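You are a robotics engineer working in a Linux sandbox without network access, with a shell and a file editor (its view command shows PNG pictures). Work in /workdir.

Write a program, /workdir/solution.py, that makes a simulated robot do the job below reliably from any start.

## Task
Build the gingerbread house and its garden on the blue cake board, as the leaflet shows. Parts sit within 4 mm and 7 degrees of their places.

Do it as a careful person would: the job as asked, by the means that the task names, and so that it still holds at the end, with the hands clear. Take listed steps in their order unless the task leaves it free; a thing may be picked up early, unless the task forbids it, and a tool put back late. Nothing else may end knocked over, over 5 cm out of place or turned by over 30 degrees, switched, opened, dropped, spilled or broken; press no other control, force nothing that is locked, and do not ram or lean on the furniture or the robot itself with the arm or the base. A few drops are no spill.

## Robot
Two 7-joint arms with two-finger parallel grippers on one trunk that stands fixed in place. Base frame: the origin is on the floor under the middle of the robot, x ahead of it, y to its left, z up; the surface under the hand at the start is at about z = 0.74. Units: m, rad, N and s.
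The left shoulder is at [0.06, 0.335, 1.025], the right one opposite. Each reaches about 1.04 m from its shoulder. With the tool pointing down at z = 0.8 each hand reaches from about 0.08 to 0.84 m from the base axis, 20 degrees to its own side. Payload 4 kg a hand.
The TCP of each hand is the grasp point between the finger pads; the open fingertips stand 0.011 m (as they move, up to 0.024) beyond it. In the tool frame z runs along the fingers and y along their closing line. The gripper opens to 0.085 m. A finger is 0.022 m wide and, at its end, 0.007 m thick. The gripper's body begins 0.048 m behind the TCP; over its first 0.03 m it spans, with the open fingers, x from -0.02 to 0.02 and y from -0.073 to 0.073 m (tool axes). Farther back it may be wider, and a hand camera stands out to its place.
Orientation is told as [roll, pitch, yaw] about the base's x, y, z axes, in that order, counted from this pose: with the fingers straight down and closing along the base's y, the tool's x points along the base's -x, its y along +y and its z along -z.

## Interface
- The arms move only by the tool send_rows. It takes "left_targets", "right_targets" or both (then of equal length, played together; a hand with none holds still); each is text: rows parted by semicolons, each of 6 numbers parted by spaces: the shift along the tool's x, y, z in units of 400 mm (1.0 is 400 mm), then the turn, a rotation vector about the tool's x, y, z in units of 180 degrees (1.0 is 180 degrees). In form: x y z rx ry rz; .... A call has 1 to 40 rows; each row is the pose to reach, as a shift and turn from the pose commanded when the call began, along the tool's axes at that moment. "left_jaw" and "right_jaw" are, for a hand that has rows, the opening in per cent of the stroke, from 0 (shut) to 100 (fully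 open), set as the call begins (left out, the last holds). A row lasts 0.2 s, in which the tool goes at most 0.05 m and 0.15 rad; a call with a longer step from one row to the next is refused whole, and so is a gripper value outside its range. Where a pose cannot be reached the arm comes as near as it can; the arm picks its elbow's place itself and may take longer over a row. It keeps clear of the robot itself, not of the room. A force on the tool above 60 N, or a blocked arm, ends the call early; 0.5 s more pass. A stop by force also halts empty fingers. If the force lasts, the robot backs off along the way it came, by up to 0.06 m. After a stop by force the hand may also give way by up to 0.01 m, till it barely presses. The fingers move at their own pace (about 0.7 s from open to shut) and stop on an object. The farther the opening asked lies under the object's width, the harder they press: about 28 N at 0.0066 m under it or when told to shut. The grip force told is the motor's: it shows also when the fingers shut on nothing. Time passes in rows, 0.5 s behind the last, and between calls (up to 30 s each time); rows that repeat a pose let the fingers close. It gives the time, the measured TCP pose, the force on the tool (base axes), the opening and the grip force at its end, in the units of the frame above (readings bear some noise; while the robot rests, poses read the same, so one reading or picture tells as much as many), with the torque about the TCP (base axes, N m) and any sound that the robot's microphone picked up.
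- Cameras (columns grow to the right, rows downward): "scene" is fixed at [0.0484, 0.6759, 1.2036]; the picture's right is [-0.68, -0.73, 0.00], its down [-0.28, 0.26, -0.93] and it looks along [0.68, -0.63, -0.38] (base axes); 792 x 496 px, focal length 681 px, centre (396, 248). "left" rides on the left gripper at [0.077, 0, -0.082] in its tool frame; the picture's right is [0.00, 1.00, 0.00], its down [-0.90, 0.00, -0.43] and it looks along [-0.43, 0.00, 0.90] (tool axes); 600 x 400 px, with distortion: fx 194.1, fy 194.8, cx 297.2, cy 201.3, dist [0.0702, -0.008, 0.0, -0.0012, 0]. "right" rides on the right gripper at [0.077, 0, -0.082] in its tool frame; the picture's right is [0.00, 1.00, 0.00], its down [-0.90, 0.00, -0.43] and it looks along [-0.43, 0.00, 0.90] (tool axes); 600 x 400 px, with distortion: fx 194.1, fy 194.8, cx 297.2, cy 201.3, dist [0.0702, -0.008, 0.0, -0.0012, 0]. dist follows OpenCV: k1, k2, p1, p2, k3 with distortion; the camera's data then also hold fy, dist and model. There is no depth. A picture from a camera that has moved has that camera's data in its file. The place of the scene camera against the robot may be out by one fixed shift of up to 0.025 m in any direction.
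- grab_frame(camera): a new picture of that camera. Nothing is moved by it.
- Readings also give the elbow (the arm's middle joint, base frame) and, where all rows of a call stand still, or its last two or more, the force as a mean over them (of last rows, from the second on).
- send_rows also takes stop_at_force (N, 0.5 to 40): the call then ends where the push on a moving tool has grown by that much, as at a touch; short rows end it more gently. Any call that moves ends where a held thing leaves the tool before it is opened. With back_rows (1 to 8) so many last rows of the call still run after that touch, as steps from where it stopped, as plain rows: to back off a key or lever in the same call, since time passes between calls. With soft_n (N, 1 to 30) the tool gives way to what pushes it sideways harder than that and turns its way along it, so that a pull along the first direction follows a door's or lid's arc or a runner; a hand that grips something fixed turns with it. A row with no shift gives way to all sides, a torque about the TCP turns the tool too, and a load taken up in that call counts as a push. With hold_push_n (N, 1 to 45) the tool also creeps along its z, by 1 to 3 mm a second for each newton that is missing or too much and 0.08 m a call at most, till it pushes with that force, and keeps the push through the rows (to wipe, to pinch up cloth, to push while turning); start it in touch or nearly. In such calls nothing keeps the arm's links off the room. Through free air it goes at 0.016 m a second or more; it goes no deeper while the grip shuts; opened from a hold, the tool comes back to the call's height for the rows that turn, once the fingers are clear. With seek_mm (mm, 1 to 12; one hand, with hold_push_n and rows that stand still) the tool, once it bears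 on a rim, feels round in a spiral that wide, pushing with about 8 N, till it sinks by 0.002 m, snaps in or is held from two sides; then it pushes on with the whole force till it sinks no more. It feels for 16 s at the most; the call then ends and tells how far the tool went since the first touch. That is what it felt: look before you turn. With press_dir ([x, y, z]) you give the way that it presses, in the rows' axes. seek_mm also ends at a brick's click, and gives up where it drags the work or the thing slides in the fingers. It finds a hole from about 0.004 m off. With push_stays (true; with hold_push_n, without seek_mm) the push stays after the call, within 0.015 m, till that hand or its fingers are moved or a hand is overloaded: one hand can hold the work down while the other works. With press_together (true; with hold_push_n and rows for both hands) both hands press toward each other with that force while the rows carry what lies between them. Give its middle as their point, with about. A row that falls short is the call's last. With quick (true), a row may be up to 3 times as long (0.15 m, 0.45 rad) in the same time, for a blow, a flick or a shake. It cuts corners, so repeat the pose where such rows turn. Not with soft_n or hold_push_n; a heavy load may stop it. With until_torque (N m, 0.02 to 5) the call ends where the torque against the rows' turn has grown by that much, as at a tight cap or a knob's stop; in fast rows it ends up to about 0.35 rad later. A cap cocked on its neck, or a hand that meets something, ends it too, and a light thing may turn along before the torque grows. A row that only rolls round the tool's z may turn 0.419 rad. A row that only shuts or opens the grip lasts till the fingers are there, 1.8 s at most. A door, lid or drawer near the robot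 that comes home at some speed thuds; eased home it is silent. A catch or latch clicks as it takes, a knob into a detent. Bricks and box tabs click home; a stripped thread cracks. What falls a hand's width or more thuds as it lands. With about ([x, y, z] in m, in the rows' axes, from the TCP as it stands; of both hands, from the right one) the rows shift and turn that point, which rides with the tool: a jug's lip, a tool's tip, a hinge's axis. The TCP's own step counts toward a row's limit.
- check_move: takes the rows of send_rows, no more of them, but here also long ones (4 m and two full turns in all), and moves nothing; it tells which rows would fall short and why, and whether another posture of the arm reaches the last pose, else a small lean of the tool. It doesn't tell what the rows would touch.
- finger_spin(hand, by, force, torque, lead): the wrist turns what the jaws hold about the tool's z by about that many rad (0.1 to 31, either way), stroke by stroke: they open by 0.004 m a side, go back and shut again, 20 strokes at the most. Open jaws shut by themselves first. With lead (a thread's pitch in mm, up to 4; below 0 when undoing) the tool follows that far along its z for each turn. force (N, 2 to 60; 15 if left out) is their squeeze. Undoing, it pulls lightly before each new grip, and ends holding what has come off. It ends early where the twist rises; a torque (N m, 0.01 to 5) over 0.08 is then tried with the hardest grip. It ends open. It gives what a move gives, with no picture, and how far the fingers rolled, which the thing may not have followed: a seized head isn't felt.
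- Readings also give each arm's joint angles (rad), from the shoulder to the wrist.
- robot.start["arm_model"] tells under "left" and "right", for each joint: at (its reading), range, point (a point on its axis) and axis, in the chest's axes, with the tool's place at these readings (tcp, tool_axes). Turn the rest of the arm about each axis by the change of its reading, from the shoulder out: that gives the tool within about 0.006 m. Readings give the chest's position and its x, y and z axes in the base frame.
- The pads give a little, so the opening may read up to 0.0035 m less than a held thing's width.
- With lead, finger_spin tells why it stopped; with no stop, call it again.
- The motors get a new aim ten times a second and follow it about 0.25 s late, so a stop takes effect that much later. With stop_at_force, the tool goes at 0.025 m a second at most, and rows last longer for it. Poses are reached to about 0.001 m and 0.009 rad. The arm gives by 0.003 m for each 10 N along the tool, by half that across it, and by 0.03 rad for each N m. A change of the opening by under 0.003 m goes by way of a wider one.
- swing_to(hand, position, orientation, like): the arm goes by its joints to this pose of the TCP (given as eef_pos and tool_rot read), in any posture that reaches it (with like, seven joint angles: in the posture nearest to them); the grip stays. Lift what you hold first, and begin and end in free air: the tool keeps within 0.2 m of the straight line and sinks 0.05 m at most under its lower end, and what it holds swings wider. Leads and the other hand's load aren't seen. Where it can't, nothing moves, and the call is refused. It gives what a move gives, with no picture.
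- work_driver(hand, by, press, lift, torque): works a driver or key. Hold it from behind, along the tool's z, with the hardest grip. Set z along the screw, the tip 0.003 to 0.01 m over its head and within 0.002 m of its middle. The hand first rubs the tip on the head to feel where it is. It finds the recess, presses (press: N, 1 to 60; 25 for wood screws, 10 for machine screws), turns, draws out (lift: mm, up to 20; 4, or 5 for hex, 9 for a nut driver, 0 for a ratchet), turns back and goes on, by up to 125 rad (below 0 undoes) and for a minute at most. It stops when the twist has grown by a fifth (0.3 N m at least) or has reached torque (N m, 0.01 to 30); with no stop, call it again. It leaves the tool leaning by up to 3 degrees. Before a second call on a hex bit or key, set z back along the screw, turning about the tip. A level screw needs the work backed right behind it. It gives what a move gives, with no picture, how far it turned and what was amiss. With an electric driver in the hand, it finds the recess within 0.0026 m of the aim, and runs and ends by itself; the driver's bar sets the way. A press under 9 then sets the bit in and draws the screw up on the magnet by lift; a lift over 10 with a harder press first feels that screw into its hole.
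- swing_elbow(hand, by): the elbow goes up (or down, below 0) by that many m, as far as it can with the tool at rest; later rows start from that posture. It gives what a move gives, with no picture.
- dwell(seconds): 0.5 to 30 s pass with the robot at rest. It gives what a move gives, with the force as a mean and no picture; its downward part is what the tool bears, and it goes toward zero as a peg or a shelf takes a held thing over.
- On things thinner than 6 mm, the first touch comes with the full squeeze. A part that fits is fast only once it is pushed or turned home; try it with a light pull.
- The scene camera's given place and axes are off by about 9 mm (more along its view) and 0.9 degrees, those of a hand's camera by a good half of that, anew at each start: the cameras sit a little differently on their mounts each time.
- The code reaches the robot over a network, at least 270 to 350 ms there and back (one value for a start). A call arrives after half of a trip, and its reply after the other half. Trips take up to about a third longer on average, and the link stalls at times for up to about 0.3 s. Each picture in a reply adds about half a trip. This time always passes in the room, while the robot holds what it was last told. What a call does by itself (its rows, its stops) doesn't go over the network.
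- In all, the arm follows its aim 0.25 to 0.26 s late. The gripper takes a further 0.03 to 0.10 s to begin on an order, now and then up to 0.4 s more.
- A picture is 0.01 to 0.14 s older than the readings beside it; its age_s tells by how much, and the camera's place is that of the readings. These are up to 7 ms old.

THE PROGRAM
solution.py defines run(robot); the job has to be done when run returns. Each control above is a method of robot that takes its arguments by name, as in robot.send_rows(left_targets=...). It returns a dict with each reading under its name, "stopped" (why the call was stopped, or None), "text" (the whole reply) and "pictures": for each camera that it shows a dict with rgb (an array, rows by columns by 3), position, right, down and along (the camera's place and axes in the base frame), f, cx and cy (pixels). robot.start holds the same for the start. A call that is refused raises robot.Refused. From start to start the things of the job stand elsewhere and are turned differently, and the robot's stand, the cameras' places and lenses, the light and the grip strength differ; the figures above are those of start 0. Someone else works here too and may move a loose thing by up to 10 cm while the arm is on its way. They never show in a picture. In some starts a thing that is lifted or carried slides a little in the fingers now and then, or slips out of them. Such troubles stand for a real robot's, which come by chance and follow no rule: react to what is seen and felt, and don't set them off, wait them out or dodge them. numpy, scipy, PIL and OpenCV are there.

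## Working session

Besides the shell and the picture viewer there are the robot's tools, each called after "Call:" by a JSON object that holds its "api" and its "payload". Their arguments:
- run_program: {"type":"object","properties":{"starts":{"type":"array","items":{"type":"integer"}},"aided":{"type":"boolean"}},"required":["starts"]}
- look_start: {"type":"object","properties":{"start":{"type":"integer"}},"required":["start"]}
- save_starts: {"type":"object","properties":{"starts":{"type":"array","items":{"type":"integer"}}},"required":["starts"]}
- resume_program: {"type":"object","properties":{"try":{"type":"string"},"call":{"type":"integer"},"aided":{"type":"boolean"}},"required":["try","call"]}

Start 0 reads:
time: 0.0
left_eef_pos: [0.4345, 0.1508, 1.0658]
left_tool_rot: [0.0, 0.0, 0.002]
left_ft_force: [-0.4, -0.7, 0.8]
left_moment: [-0.01, 0.03, -0.02]
left_width: 0.0852
left_finger_force: 0.1
left_joint angles: [-0.014, 0.316, -0.634, 1.482, 0.188, 1.405, 2.513]
left_elbow: [0.186, 0.3383, 1.4262]
right_eef_pos: [0.5414, -0.3164, 1.0003]
right_tool_rot: [0.0, -0.002, 0.0]
right_ft_force: [0.4, -0.2, -0.5]
right_moment: [0.0, -0.02, 0.02]
right_width: 0.0853
right_finger_force: 0.0
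right_joint angles: [-0.572, 0.688, -1.11, 1.405, 0.613, 1.417, 2.609]
right_elbow: [0.277, -0.4787, 1.3526]
chest position: [0.0, 0.0002, 1.0249]
chest axes: [[1.0, 0.0004, 0.0], [-0.0004, 1.0, 0.0], [0.0, 0.0, 1.0]]
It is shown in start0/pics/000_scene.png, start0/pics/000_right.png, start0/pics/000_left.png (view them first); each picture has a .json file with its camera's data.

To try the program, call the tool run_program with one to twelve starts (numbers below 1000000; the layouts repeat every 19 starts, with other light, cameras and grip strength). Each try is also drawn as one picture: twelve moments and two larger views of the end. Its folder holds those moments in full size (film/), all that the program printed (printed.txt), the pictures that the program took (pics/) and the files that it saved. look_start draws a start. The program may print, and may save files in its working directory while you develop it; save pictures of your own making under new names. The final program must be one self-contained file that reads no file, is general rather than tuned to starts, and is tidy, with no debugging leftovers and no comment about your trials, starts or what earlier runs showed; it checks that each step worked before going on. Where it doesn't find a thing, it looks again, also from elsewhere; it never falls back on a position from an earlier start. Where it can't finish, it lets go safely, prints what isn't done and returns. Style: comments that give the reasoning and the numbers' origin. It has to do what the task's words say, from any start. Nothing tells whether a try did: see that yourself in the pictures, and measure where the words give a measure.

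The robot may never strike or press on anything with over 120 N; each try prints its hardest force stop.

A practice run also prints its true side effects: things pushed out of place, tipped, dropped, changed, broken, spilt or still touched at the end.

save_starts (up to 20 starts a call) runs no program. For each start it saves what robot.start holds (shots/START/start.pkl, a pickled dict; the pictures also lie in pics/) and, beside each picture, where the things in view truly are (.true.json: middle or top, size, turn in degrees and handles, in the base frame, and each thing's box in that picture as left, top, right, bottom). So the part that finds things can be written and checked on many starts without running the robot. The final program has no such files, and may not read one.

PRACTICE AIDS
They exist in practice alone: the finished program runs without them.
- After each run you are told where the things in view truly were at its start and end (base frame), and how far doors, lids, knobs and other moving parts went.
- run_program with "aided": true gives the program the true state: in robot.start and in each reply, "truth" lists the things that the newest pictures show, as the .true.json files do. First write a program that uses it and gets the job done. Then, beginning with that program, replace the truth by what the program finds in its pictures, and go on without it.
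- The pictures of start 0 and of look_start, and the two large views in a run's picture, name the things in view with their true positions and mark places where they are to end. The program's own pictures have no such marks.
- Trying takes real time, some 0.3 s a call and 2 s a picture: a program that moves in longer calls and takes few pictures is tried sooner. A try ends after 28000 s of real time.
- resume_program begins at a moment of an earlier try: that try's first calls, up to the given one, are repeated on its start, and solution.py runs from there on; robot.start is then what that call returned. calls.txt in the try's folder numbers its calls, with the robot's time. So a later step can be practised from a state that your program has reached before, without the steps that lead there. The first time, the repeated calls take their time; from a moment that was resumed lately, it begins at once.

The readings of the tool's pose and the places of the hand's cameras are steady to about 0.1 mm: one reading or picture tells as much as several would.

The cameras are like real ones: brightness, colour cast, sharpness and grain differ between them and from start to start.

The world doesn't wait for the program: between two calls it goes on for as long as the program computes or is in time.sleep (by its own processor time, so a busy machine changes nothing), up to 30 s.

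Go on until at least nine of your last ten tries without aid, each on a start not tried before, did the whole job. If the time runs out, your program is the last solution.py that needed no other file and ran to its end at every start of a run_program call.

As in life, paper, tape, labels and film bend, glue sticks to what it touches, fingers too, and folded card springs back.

```bash
cd /workdir; ls -laR . | head -50; cat start0/pics/*.json; nproc; free -g
```

```text
.:
total 16
drwxr-xr-x  4 agent agent 4096 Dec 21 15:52 .
drwxr-xr-x 22 root  root  4096 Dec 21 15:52 ..
drwxr-xr-x  2 agent agent 4096 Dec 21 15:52 pics
drwxr-xr-x  3 agent agent 4096 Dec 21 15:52 start0

./pics:
total 8
drwxr-xr-x 2 agent agent 4096 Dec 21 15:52 .
drwxr-xr-x 4 agent agent 4096 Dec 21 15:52 ..

./start0:
total 12
drwxr-xr-x 3 agent agent 4096 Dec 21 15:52 .
drwxr-xr-x 4 agent agent 4096 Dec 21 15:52 ..
drwxr-xr-x 2 agent agent 4096 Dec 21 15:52 pics

./start0/pics:
total 1244
drwxr-xr-x 2 agent agent   4096 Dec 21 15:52 .
drwxr-xr-x 3 agent agent   4096 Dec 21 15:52 ..
-rw-r--r-- 1 agent agent    271 Jan  1  1970 000_left.json
-rw-r--r-- 1 agent agent 342401 Jan  1  1970 000_left.png
-rw-r--r-- 1 agent agent    272 Jan  1  1970 000_right.json
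-rw-r--r-- 1 agent agent 322723 Jan  1  1970 000_right.png
-rw-r--r-- 1 agent agent    198 Jan  1  1970 000_scene.json
-rw-r--r-- 1 agent agent 582693 Jan  1  1970 000_scene.png
{"position": [0.3576, 0.1511, 1.147], "right": [-0.0007, 1.0, -0.0014], "down": [0.9027, 0.0012, 0.4303], "along": [0.4303, -0.0009, -0.9027], "f": 194.1, "cx": 297.2, "cy": 201.3, "fy": 194.8, "dist": [0.0702, -0.008, 0.0, -0.0012, 0], "model": "radial", "age_s": 0.118}{"position": [0.4646, -0.3166, 1.0827], "right": [0.0001, 1.0, -0.0008], "down": [0.9022, 0.0002, 0.4313], "along": [0.4313, -0.0007, -0.9022], "f": 194.1, "cx": 297.2, "cy": 201.3, "fy": 194.8, "dist": [0.0702, -0.008, 0.0, -0.0012, 0], "model": "radial", "age_s": 0.125}{"position": [0.0484, 0.6759, 1.2036], "right": [-0.6815, -0.7318, 0.0], "down": [-0.2752, 0.2563, -0.9266], "along": [0.6781, -0.6315, -0.376], "f": 681.4, "cx": 396.0, "cy": 248.0, "age_s": 0.115}2
               total        used        free      shared  buff/cache   available
Mem:               3           0           3           0           0           3
Swap:              0           0           0
```

View /workdir/start0/pics/000_scene.png

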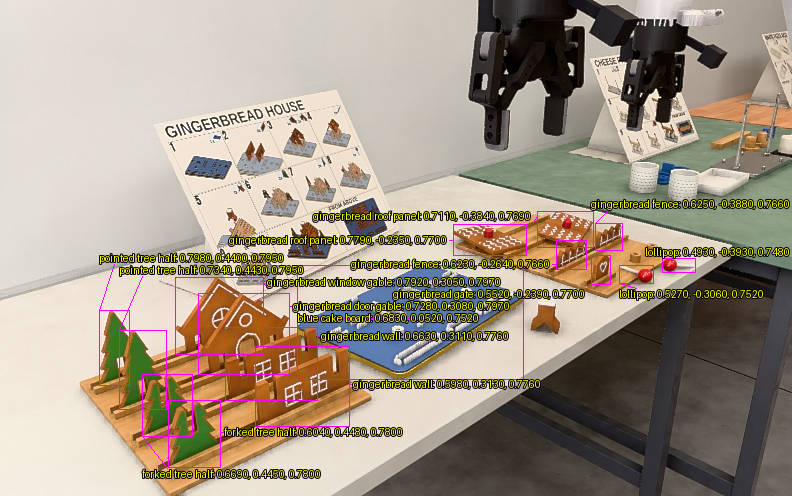

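View /workdir/start0/pics/000_right.png

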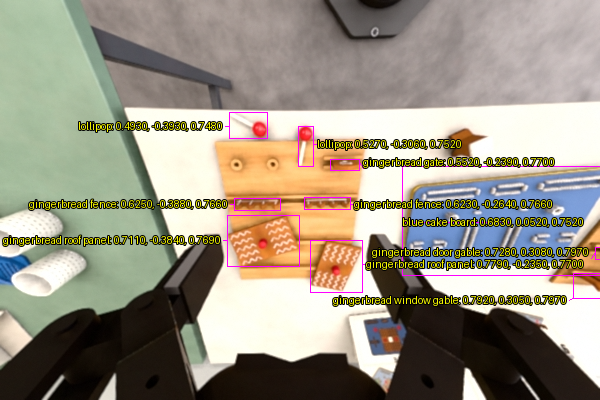

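View /workdir/start0/pics/000_left.png

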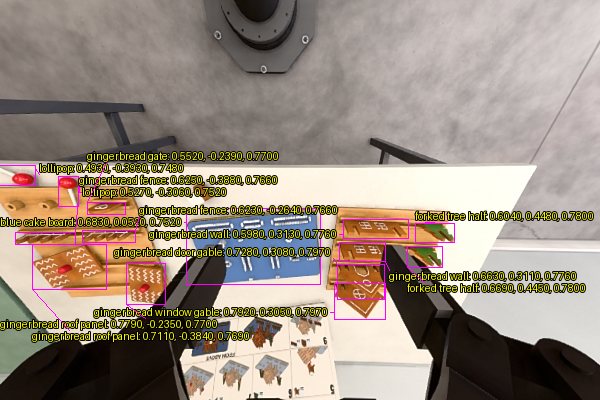

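Call:
{"api": "save_starts", "payload": {"starts": [0,1,2,3,4,5,6,7,8,9,10,11,12,13,14,15,16,17,18]}}

```text
shots/0: start.pkl, pics/000_scene.true.json, pics/000_right.true.json, pics/000_left.true.json
shots/1: start.pkl, pics/000_scene.true.json, pics/000_right.true.json, pics/000_left.true.json
shots/2: start.pkl, pics/000_scene.true.json, pics/000_right.true.json, pics/000_left.true.json
shots/3: start.pkl, pics/000_scene.true.json, pics/000_right.true.json, pics/000_left.true.json
shots/4: start.pkl, pics/000_scene.true.json, pics/000_right.true.json, pics/000_left.true.json
shots/5: start.pkl, pics/000_scene.true.json, pics/000_right.true.json, pics/000_left.true.json
shots/6: start.pkl, pics/000_scene.true.json, pics/000_right.true.json, pics/000_left.true.json
shots/7: start.pkl, pics/000_scene.true.json, pics/000_right.true.json, pics/000_left.true.json
shots/8: start.pkl, pics/000_scene.true.json, pics/000_right.true.json, pics/000_left.true.json
shots/9: start.pkl, pics/000_scene.true.json, pics/000_right.true.json, pics/000_left.true.json
shots/10: start.pkl, pics/000_scene.true.json, pics/000_right.true.json, pics/000_left.true.json
shots/11: start.pkl, pics/000_scene.true.json, pics/000_right.true.json, pics/000_left.true.json
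shots/12: start.pkl, pics/000_scene.true.json, pics/000_right.true.json, pics/000_left.true.json
shots/13: start.pkl, pics/000_scene.true.json, pics/000_right.true.json, pics/000_left.true.json
shots/14: start.pkl, pics/000_scene.true.json, pics/000_right.true.json, pics/000_left.true.json
shots/15: start.pkl, pics/000_scene.true.json, pics/000_right.true.json, pics/000_left.true.json
shots/16: start.pkl, pics/000_scene.true.json, pics/000_right.true.json, pics/000_left.true.json
shots/17: start.pkl, pics/000_scene.true.json, pics/000_right.true.json, pics/000_left.true.json
shots/18: start.pkl, pics/000_scene.true.json, pics/000_right.true.json, pics/000_left.true.json
```

Call:
{"api": "look_start", "payload": {"start": 1}}

```text
time: 0.0
left_eef_pos: [0.4555, 0.2969, 1.0542]
left_tool_rot: [0.0, -0.002, 0.002]
left_ft_force: [0.1, 0.0, 0.0]
left_moment: [-0.01, 0.0, -0.03]
left_width: 0.0854
left_finger_force: 0.0
left_joint angles: [-0.745, 0.482, -1.271, 1.559, 0.463, 1.443, 2.588]
left_elbow: [0.1919, 0.4649, 1.4016]
right_eef_pos: [0.5102, -0.1878, 1.0214]
right_tool_rot: [0.0, -0.002, 0.0]
right_ft_force: [0.3, 0.7, 0.0]
right_moment: [0.0, 0.01, -0.02]
right_width: 0.085
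right_finger_force: 0.0
right_joint angles: [-0.188, 0.534, -0.82, 1.396, 0.389, 1.375, 2.505]
right_elbow: [0.2637, -0.3801, 1.3899]
chest position: [0.0001, -0.0001, 1.0248]
chest axes: [[1.0, 0.0004, 0.0], [-0.0004, 1.0, 0.0], [0.0, 0.0, 1.0]]
pictures: runs/002_start1/pics/000_scene.png, runs/002_start1/pics/000_right.png, runs/002_start1/pics/000_left.png
```

```bash
cd /workdir; ls -R shots/0 runs; cat shots/0/pics/000_scene.true.json; echo; python3 -c "
import pickle
d=pickle.load(open('shots/0/start.pkl','rb'))
for k,v in d.items():
    if k=='pictures':
        for c,p in v.items(): print(c,{a:(b if a!='rgb' else b.shape) for a,b in p.items()})
    else: print(k,repr(v))
"; python3 --version; pip list 2>/dev/null
```

```text
runs:
002_start1

runs/002_start1:
pics

runs/002_start1/pics:
000_left.json
000_left.png
000_right.json
000_right.png
000_scene.json
000_scene.png

shots/0:
pics
start.pkl

shots/0/pics:
000_left.json
000_left.png
000_left.true.json
000_right.json
000_right.png
000_right.true.json
000_scene.json
000_scene.png
000_scene.true.json
{"time_s": 0.0, "things": [{"name": "blue cake board", "centre": [0.683, 0.052, 0.752], "size": [0.3, 0.2, 0.025], "yaw": -84.0, "tilt": 0, "foot_top_z": [0.74, 0.765], "box": [297, 265, 523, 379]}, {"name": "gingerbread door gable", "centre": [0.728, 0.308, 0.797], "size": [0.126, 0.007, 0.098], "yaw": -93.0, "tilt": 0, "foot_top_z": [0.748, 0.846], "box": [198, 293, 289, 374]}, {"name": "gingerbread window gable", "centre": [0.792, 0.305, 0.797], "size": [0.126, 0.007, 0.098], "yaw": -93.0, "tilt": 0, "foot_top_z": [0.748, 0.846], "box": [175, 277, 263, 354]}, {"name": "gingerbread wall", "centre": [0.598, 0.313, 0.776], "size": [0.12, 0.007, 0.056], "yaw": -93.0, "tilt": 0, "foot_top_z": [0.748, 0.804], "box":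 [255, 346, 349, 426]}, {"name": "forked tree half", "centre": [0.604, 0.448, 0.78], "size": [0.056, 0.007, 0.064], "yaw": -93.0, "tilt": 0, "foot_top_z": [0.748, 0.812], "box": [168, 400, 220, 467]}, {"name": "pointed tree half", "centre": [0.734, 0.443, 0.795], "size": [0.056, 0.007, 0.094], "yaw": -93.0, "tilt": 0, "foot_top_z": [0.748, 0.842], "box": [119, 330, 166, 409]}, {"name": "gingerbread fence", "centre": [0.623, -0.264, 0.766], "size": [0.08, 0.007, 0.036], "yaw": -89.0, "tilt": 0, "foot_top_z": [0.748, 0.784], "box": [556, 240, 586, 269]}, {"name": "gingerbread roof panel", "centre": [0.779, -0.235, 0.77], "size": [0.075, 0.124, 0.024], "yaw": 77.0, "tilt": 0, "foot_top_z": [0.758, 0.782], "box": [453, 224, 526, 255]}, {"name": "lollipop", "centre": [0.527, -0.306, 0.752], "size": [0.024, 0.024, 0.064], "yaw": -101.0, "tilt": 89, "foot_top_z": [0.737, 0.766], "box": [619, 265, 653, 283]}, {"name": "gingerbread wall", "centre": [0.663, 0.311, 0.776], "size": [0.12, 0.007, 0.056], "yaw": -93.0, "tilt": 0, "foot_top_z": [0.748, 0.804], "box": [225, 327, 317, 400]}, {"name": "forked tree half", "centre": [0.669, 0.445, 0.78], "size": [0.056, 0.007, 0.064], "yaw": -93.0, "tilt": 0, "foot_top_z": [0.748, 0.812], "box": [142, 374, 192, 436]}, {"name": "pointed tree half", "centre": [0.798, 0.44, 0.795], "size": [0.056, 0.007, 0.094], "yaw": -93.0, "tilt": 0, "foot_top_z": [0.748, 0.842], "box": [99, 310, 129, 385]}, {"name": "gingerbread fence", "centre": [0.625, -0.388, 0.766], "size": [0.08, 0.007, 0.036], "yaw": -89.0, "tilt": 0, "foot_top_z": [0.748, 0.784], "box": [595, 223, 622, 250]}, {"name": "gingerbread roof panel", "centre": [0.711, -0.384, 0.769], "size": [0.075, 0.124, 0.024], "yaw": 19.0, "tilt": 10, "foot_top_z": [0.748, 0.791], "box": [537, 211, 593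, 247]}, {"name": "lollipop", "centre": [0.493, -0.393, 0.748], "size": [0.024, 0.024, 0.064], "yaw": 145.0, "tilt": 80, "foot_top_z": [0.726, 0.771], "box": [662, 258, 695, 272]}, {"name": "gingerbread gate", "centre": [0.552, -0.239, 0.77], "size": [0.04, 0.007, 0.045], "yaw": -89.0, "tilt": 0, "foot_top_z": [0.748, 0.793], "box": [591, 255, 610, 284]}]}
stopped None
text 'time: 0.0\nleft_eef_pos: [0.4345, 0.1508, 1.0658]\nleft_tool_rot: [0.0, 0.0, 0.002]\nleft_ft_force: [-0.4, -0.7, 0.8]\nleft_moment: [-0.01, 0.03, -0.02]\nleft_width: 0.0852\nleft_finger_force: 0.1\nleft_joint angles: [-0.014, 0.316, -0.634, 1.482, 0.188, 1.405, 2.513]\nleft_elbow: [0.186, 0.3383, 1.4262]\nright_eef_pos: [0.5414, -0.3164, 1.0003]\nright_tool_rot: [0.0, -0.002, 0.0]\nright_ft_force: [0.4, -0.2, -0.5]\nright_moment: [0.0, -0.02, 0.02]\nright_width: 0.0853\nright_finger_force: 0.0\nright_joint angles: [-0.572, 0.688, -1.11, 1.405, 0.613, 1.417, 2.609]\nright_elbow: [0.277, -0.4787, 1.3526]\nchest position: [0.0, 0.0002, 1.0249]\nchest axes: [[1.0, 0.0004, 0.0], [-0.0004, 1.0, 0.0], [0.0, 0.0, 1.0]]'
time 0.0
left_eef_pos [0.4345, 0.1508, 1.0658]
left_tool_rot [0.0, 0.0, 0.002]
left_ft_force [-0.4, -0.7, 0.8]
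left_moment [-0.01, 0.03, -0.02]
left_width 0.0852
left_finger_force 0.1
left_joint angles [-0.014, 0.316, -0.634, 1.482, 0.188, 1.405, 2.513]
left_elbow [0.186, 0.3383, 1.4262]
right_eef_pos [0.5414, -0.3164, 1.0003]
right_tool_rot [0.0, -0.002, 0.0]
right_ft_force [0.4, -0.2, -0.5]
right_moment [0.0, -0.02, 0.02]
right_width 0.0853
right_finger_force 0.0
right_joint angles [-0.572, 0.688, -1.11, 1.405, 0.613, 1.417, 2.609]
right_elbow [0.277, -0.4787, 1.3526]
chest position [0.0, 0.0002, 1.0249]
chest axes [[1.0, 0.0004, 0.0], [-0.0004, 1.0, 0.0], [0.0, 0.0, 1.0]]
scene {'position': array([0.0484, 0.6759, 1.2036]), 'right': array([-0.6815, -0.7318,  0.    ]), 'down': array([-0.2752,  0.2563, -0.9266]), 'along': array([ 0.6781, -0.6315, -0.376 ]), 'f': 681.4, 'cx': 396.0, 'cy': 248.0, 'age_s': 0.115, 'rgb': (496, 792, 3)}
right {'position': array([ 0.4646, -0.3166,  1.0827]), 'right': array([ 1.e-04,  1.e+00, -8.e-04]), 'down': array([9.022e-01, 2.000e-04, 4.313e-01]), 'along': array([ 4.313e-01, -7.000e-04, -9.022e-01]), 'f': 194.1, 'cx': 297.2, 'cy': 201.3, 'fy': 194.8, 'dist': array([ 0.0702, -0.008 ,  0.    , -0.0012,  0.    ]), 'model': 'radial', 'age_s': 0.125, 'rgb': (400, 600, 3)}
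left {'position': array([0.3576, 0.1511, 1.147 ]), 'right': array([-7.0e-04,  1.0e+00, -1.4e-03]), 'down': array([0.9027, 0.0012, 0.4303]), 'along': array([ 4.303e-01, -9.000e-04, -9.027e-01]), 'f': 194.1, 'cx': 297.2, 'cy': 201.3, 'fy': 194.8, 'dist': array([ 0.0702, -0.008 ,  0.    , -0.0012,  0.    ]), 'model': 'radial', 'age_s': 0.118, 'rgb': (400, 600, 3)}
arm_model {'left': {'at': [-0.01361, 0.31625, -0.6339, 1.48109, 0.1878, 1.40551, 2.51327], 'range': [[-3.05433, 3.05433], [-2.19911, 2.19911], [-3.05433, 3.05433], [0.03491, 2.53073], [-3.05433, 3.05433], [-2.04204, 2.04204], [-3.05433, 3.05433]], 'point': [[0.06, 0.33, -0.1284], [0.0599, 0.3354, 0.0], [0.1253, 0.3426, 0.2], [0.1871, 0.3383, 0.4011], [0.35, 0.2124, 0.368], [0.4345, 0.1509, 0.3506], [0.4345, 0.1508, 0.1831]], 'axis': [[0.0, 0.0, -1.0], [-0.0136, 0.9999, 0.0], [0.3109, 0.0042, 0.9504], [0.552, 0.8133, -0.1842], [0.7985, -0.5792, -0.1644], [0.5872, 0.8095, 0.0], [0.0002, -0.0002, -1.0]], 'slides': [False, False, False, False, False, False, False], 'tcp': [0.4345, 0.1508, 0.0411], 'tool_axes': [[-1.0, -0.0008, -0.0002], [-0.0008, 1.0, -0.0002], [0.0002, -0.0002, -1.0]]}, 'right': {'at': [-0.57247, 0.68696, -1.10968, 1.40569, 0.61244, 1.41791, 2.60874], 'range': [[-3.05433, 3.05433], [-2.19911, 2.19911], [-3.05433, 3.05433], [0.03491, 2.53073], [-3.05433, 3.05433], [-2.04204, 2.04204], [-3.05433, 3.05433]], 'point': [[0.06, -0.33, -0.1284], [0.0571, -0.3345, 0.0], [0.1658, -0.4122, 0.1627], [0.2758, -0.4797, 0.3289], [0.4511, -0.3702, 0.301], [0.5412, -0.3168, 0.285], [0.5413, -0.3166, 0.1176]], 'axis': [[0.0, 0.0, 1.0], [0.5416, 0.8406, 0.0], [-0.5331, 0.3435, -0.7731], [-0.341, 0.749, 0.568], [-0.8514, -0.5023, 0.1512], [-0.5082, 0.8612, -0.0004], [-0.0011, -0.0002, 1.0]], 'slides': [False, False, False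, False, False, False, False], 'tcp': [0.5414, -0.3166, -0.0245], 'tool_axes': [[-1.0, -0.0002, -0.0011], [-0.0002, 1.0, 0.0002], [0.0011, 0.0002, -1.0]]}}
Python 3.13.15
```

View /workdir/runs/002_start1/pics/000_scene.png

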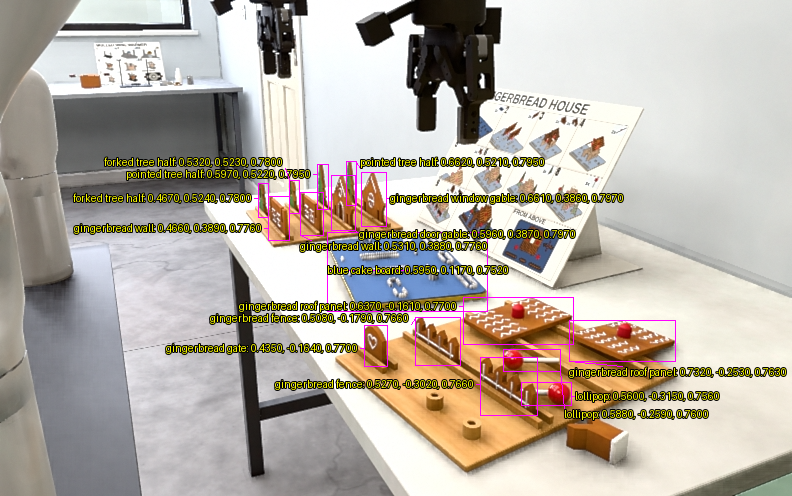

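View /workdir/shots/0/pics/000_scene.png

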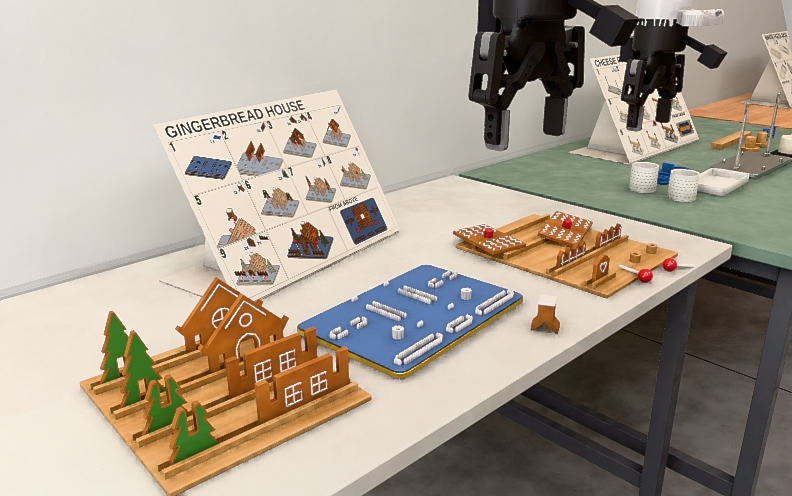

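```bash
cd /workdir; mkdir -p tmp; python3 -c "
from PIL import Image, ImageDraw
for g in range(5):
    im=Image.new('RGB',(792*2,496*2))
    for i in range(4):
        s=g*4+i
        if s>18: break
        a=Image.open(f'shots/{s}/pics/000_scene.png').convert('RGB')
        ImageDraw.Draw(a).text((5,5),str(s),fill=(255,0,0))
        im.paste(a,((i%2)*792,(i//2)*496))
    im.save(f'tmp/sc{g}.png')
a=Image.open('shots/0/pics/000_scene.png').crop((150,80,410,310)).resize((1300,1150),Image.LANCZOS); a.save('tmp/leaf.png')
"
python3 -c "
import json
for s in range(19):
    d={}
    print('---',s)
    seen=set()
    for c in ['scene','left','right']:
        for t in json.load(open(f'/workdir/shots/{s}/pics/000_{c}.true.json'))['things']:
            k=(t['name'],tuple(t['centre']))
            if k in seen: continue
            seen.add(k)
            if any(w in t['name'] for w in ['board','roof','lolli','chim','door','gate','fence']):
                print(t['name'][-14:],t['centre'],t['yaw'],t['tilt'], [k for k in t if k not in ('name','centre','size','yaw','tilt','foot_top_z','box')] or '')
"
```

```text
--- 0
lue cake board [0.683, 0.052, 0.752] -84.0 0 
ead door gable [0.728, 0.308, 0.797] -93.0 0 
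gerbread fence [0.623, -0.264, 0.766] -89.0 0 
ead roof panel [0.779, -0.235, 0.77] 77.0 0 
lollipop [0.527, -0.306, 0.752] -101.0 89 
gerbread fence [0.625, -0.388, 0.766] -89.0 0 
ead roof panel [0.711, -0.384, 0.769] 19.0 10 
lollipop [0.493, -0.393, 0.748] 145.0 80 
ngerbread gate [0.552, -0.239, 0.77] -89.0 0 
--- 1
lue cake board [0.595, 0.117, 0.752] 79.0 0 
ead door gable [0.596, 0.387, 0.797] -91.0 0 
gerbread fence [0.508, -0.179, 0.766] -81.0 0 
ead roof panel [0.637, -0.161, 0.77] -81.0 0 
lollipop [0.56, -0.315, 0.756] 45.0 80 
gerbread fence [0.527, -0.302, 0.766] -81.0 0 
ead roof panel [0.732, -0.253, 0.763] 106.0 10 
lollipop [0.588, -0.259, 0.76] -119.0 91 
ngerbread gate [0.435, -0.164, 0.77] -81.0 0 
--- 2
lue cake board [0.71, 0.074, 0.752] -179.0 0 
ead door gable [0.707, 0.35, 0.797] -77.0 0 
gerbread fence [0.606, -0.183, 0.766] -83.0 0 
ead roof panel [0.714, -0.152, 0.77] -124.0 0 
lollipop [0.908, -0.161, 0.748] -164.0 80 
gerbread fence [0.621, -0.306, 0.766] -83.0 0 
ead roof panel [0.789, -0.295, 0.77] 139.0 0 
lollipop [0.568, -0.175, 0.756] -158.0 80 
ngerbread gate [0.533, -0.166, 0.77] -83.0 0 
--- 3
lue cake board [0.521, 0.02, 0.752] 175.0 0 
ead door gable [0.587, 0.317, 0.797] -73.0 0 
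gerbread fence [0.473, -0.271, 0.766] -82.0 0 
ead roof panel [0.613, -0.163, 0.763] -103.0 18 
lollipop [0.372, -0.319, 0.752] -86.0 89 
gerbread fence [0.489, -0.393, 0.766] -82.0 0 
ead roof panel [0.64, -0.469, 0.764] -164.0 10 
lollipop [0.518, -0.351, 0.756] 15.0 80 
ngerbread gate [0.4, -0.254, 0.77] -82.0 0 
--- 4
lue cake board [0.549, -0.011, 0.752] -77.0 0 
ead door gable [0.543, 0.272, 0.797] -103.0 0 
gerbread fence [0.48, -0.283, 0.766] -90.0 0 
ead roof panel [0.584, -0.263, 0.769] -179.0 14 
lollipop [0.379, -0.137, 0.748] -117.0 80 
gerbread fence [0.48, -0.407, 0.766] -90.0 0 
ead roof panel [0.675, -0.454, 0.763] 171.0 15 
lollipop [0.511, -0.547, 0.748] 133.0 80 
ngerbread gate [0.41, -0.257, 0.77] -90.0 0 
--- 5
lue cake board [0.638, 0.067, 0.752] -92.0 0 
ead door gable [0.612, 0.374, 0.797] -70.0 0 
gerbread fence [0.541, -0.173, 0.766] -92.0 0 
ead roof panel [0.75, -0.253, 0.762] 16.0 11 
lollipop [0.566, -0.448, 0.748] 66.0 80 
gerbread fence [0.536, -0.297, 0.766] -92.0 0 
ead roof panel [0.621, -0.321, 0.769] 178.0 14 
lollipop [0.423, -0.046, 0.748] -101.0 80 
ngerbread gate [0.472, -0.145, 0.77] -92.0 0 
--- 6
lue cake board [0.565, 0.101, 0.752] -4.0 0 
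ead door gable [0.586, 0.304, 0.797] -91.0 0 
gerbread fence [0.517, -0.158, 0.766] -88.0 0 
ead roof panel [0.662, -0.272, 0.77] 88.0 0 
lollipop [0.471, -0.041, 0.748] -16.0 80 
gerbread fence [0.522, -0.281, 0.766] -88.0 0 
ead roof panel [0.51, -0.423, 0.752] 101.0 0 
lollipop [0.663, -0.083, 0.752] -167.0 89 
ngerbread gate [0.446, -0.134, 0.77] -88.0 0 
--- 7
lue cake board [0.542, 0.042, 0.752] -166.0 0 
ead door gable [0.563, 0.308, 0.797] -86.0 0 
gerbread fence [0.497, -0.274, 0.766] -101.0 0 
ead roof panel [0.651, -0.268, 0.77] 22.0 0 
lollipop [0.774, -0.337, 0.748] 133.0 80 
gerbread fence [0.473, -0.396, 0.766] -101.0 0 
ead roof panel [0.548, -0.481, 0.768] 173.0 14 
lollipop [0.354, -0.404, 0.753] 17.0 71 
ngerbread gate [0.433, -0.235, 0.77] -101.0 0 
--- 8
lue cake board [0.672, 0.027, 0.752] -88.0 0 
ead door gable [0.69, 0.284, 0.797] -95.0 0 
gerbread fence [0.589, -0.225, 0.766] -87.0 0 
ead roof panel [0.691, -0.321, 0.77] 109.0 0 
lollipop [0.841, -0.425, 0.748] 146.0 80 
gerbread fence [0.597, -0.349, 0.766] -87.0 0 
ead roof panel [0.594, -0.474, 0.756] 58.0 4 
lollipop [0.675, -0.211, 0.761] -49.0 92 
ngerbread gate [0.518, -0.203, 0.77] -87.0 0 
--- 9
lue cake board [0.639, 0.054, 0.752] -90.0 0 
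ead door gable [0.568, 0.345, 0.797] -106.0 0 
gerbread fence [0.53, -0.183, 0.766] -90.0 0 
ead roof panel [0.709, -0.195, 0.768] 7.0 16 
lollipop [0.437, -0.033, 0.748] 179.0 80 
gerbread fence [0.53, -0.307, 0.766] -90.0 0 
ead roof panel [0.659, -0.352, 0.77] 139.0 0 
lollipop [0.371, -0.319, 0.74] 108.0 56 
ngerbread gate [0.46, -0.157, 0.77] -90.0 0 
--- 10
lue cake board [0.624, -0.034, 0.752] -179.0 0 
ead door gable [0.661, 0.184, 0.797] -107.0 0 
gerbread fence [0.574, -0.252, 0.766] -90.0 0 
ead roof panel [0.686, -0.22, 0.77] 61.0 0 
lollipop [0.544, -0.189, 0.752] 26.0 89 
gerbread fence [0.574, -0.376, 0.766] -90.0 0 
ead roof panel [0.754, -0.442, 0.767] 80.0 14 
lollipop [0.722, -0.53, 0.748] -9.0 80 
ngerbread gate [0.504, -0.226, 0.77] -90.0 0 
--- 11
lue cake board [0.525, 0.02, 0.752] -93.0 0 
ead door gable [0.557, 0.32, 0.797] -109.0 0 
gerbread fence [0.481, -0.275, 0.766] -89.0 0 
ead roof panel [0.611, -0.276, 0.77] -89.0 0 
lollipop [0.658, -0.393, 0.761] 61.0 92 
gerbread fence [0.483, -0.399, 0.766] -89.0 0 
ead roof panel [0.563, -0.406, 0.768] -18.0 9 
lollipop [0.352, -0.245, 0.748] 180.0 80 
ngerbread gate [0.411, -0.25, 0.77] -89.0 0 
--- 12
lue cake board [0.631, -0.024, 0.752] 92.0 0 
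ead door gable [0.657, 0.319, 0.797] -78.0 0 
gerbread fence [0.589, -0.284, 0.766] -87.0 0 
ead roof panel [0.814, -0.294, 0.762] 97.0 9 
lollipop [0.624, -0.362, 0.756] 8.0 80 
gerbread fence [0.597, -0.408, 0.766] -87.0 0 
ead roof panel [0.766, -0.441, 0.77] 161.0 0 
lollipop [0.487, -0.066, 0.748] -23.0 80 
ngerbread gate [0.518, -0.262, 0.77] -87.0 0 
--- 13
lue cake board [0.572, 0.089, 0.752] -1.0 0 
ead door gable [0.583, 0.325, 0.797] -92.0 0 
gerbread fence [0.548, -0.127, 0.766] -88.0 0 
ead roof panel [0.678, -0.125, 0.77] -88.0 0 
lollipop [0.469, -0.342, 0.748] -37.0 80 
gerbread fence [0.552, -0.251, 0.766] -88.0 0 
ead roof panel [0.726, -0.263, 0.769] 82.0 15 
lollipop [0.412, -0.332, 0.748] -170.0 80 
ngerbread gate [0.478, -0.103, 0.77] -88.0 0 
--- 14
lue cake board [0.577, 0.031, 0.752] -100.0 0 
ead door gable [0.656, 0.3, 0.797] -92.0 0 
gerbread fence [0.58, -0.233, 0.766] -90.0 0 
ead roof panel [0.679, -0.225, 0.77] 47.0 0 
lollipop [0.541, -0.442, 0.748] 55.0 80 
gerbread fence [0.58, -0.357, 0.766] -90.0 0 
ead roof panel [0.672, -0.427, 0.767] -61.0 15 
lollipop [0.474, -0.211, 0.753] 153.0 71 
ngerbread gate [0.51, -0.207, 0.77] -90.0 0 
--- 15
lue cake board [0.681, -0.04, 0.752] -85.0 0 
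ead door gable [0.638, 0.243, 0.797] -88.0 0 
gerbread fence [0.571, -0.278, 0.766] -90.0 0 
ead roof panel [0.672, -0.281, 0.77] -113.0 0 
lollipop [0.435, -0.207, 0.747] -20.0 78 
gerbread fence [0.571, -0.402, 0.766] -90.0 0 
ead roof panel [0.707, -0.427, 0.77] 93.0 0 
lollipop [0.494, -0.082, 0.748] -171.0 80 
ngerbread gate [0.501, -0.252, 0.77] -90.0 0 
--- 16
lue cake board [0.648, 0.161, 0.752] -89.0 0 
ead door gable [0.673, 0.443, 0.797] -84.0 0 
gerbread fence [0.582, -0.082, 0.766] -97.0 0 
ead roof panel [0.711, -0.099, 0.77] -97.0 0 
lollipop [0.878, -0.17, 0.748] -14.0 80 
gerbread fence [0.568, -0.206, 0.766] -97.0 0 
ead roof panel [0.654, -0.311, 0.763] 177.0 11 
lollipop [0.494, -0.196, 0.756] -60.0 80 
ngerbread gate [0.515, -0.049, 0.77] -97.0 0 
--- 17
lue cake board [0.73, 0.102, 0.752] 89.0 0 
ead door gable [0.716, 0.365, 0.797] -104.0 0 
gerbread fence [0.617, -0.176, 0.766] -91.0 0 
ead roof panel [0.747, -0.181, 0.77] -91.0 0 
lollipop [0.528, -0.371, 0.751] -29.0 89 
gerbread fence [0.614, -0.3, 0.766] -91.0 0 
ead roof panel [0.825, -0.324, 0.763] -155.0 10 
lollipop [0.596, -0.411, 0.748] -9.0 80 
ngerbread gate [0.547, -0.149, 0.77] -91.0 0 
--- 18
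lue cake board [0.56, 0.052, 0.752] -92.0 0 
ead door gable [0.608, 0.327, 0.797] -82.0 0 
gerbread fence [0.53, -0.233, 0.766] -90.0 0 
ead roof panel [0.669, -0.245, 0.77] 96.0 0 
lollipop [0.562, -0.283, 0.76] 97.0 90 
gerbread fence [0.53, -0.357, 0.766] -90.0 0 
ead roof panel [0.681, -0.444, 0.763] 101.0 17 
lollipop [0.417, -0.205, 0.751] -131.0 89 
ngerbread gate [0.46, -0.207, 0.77] -90.0 0 
```

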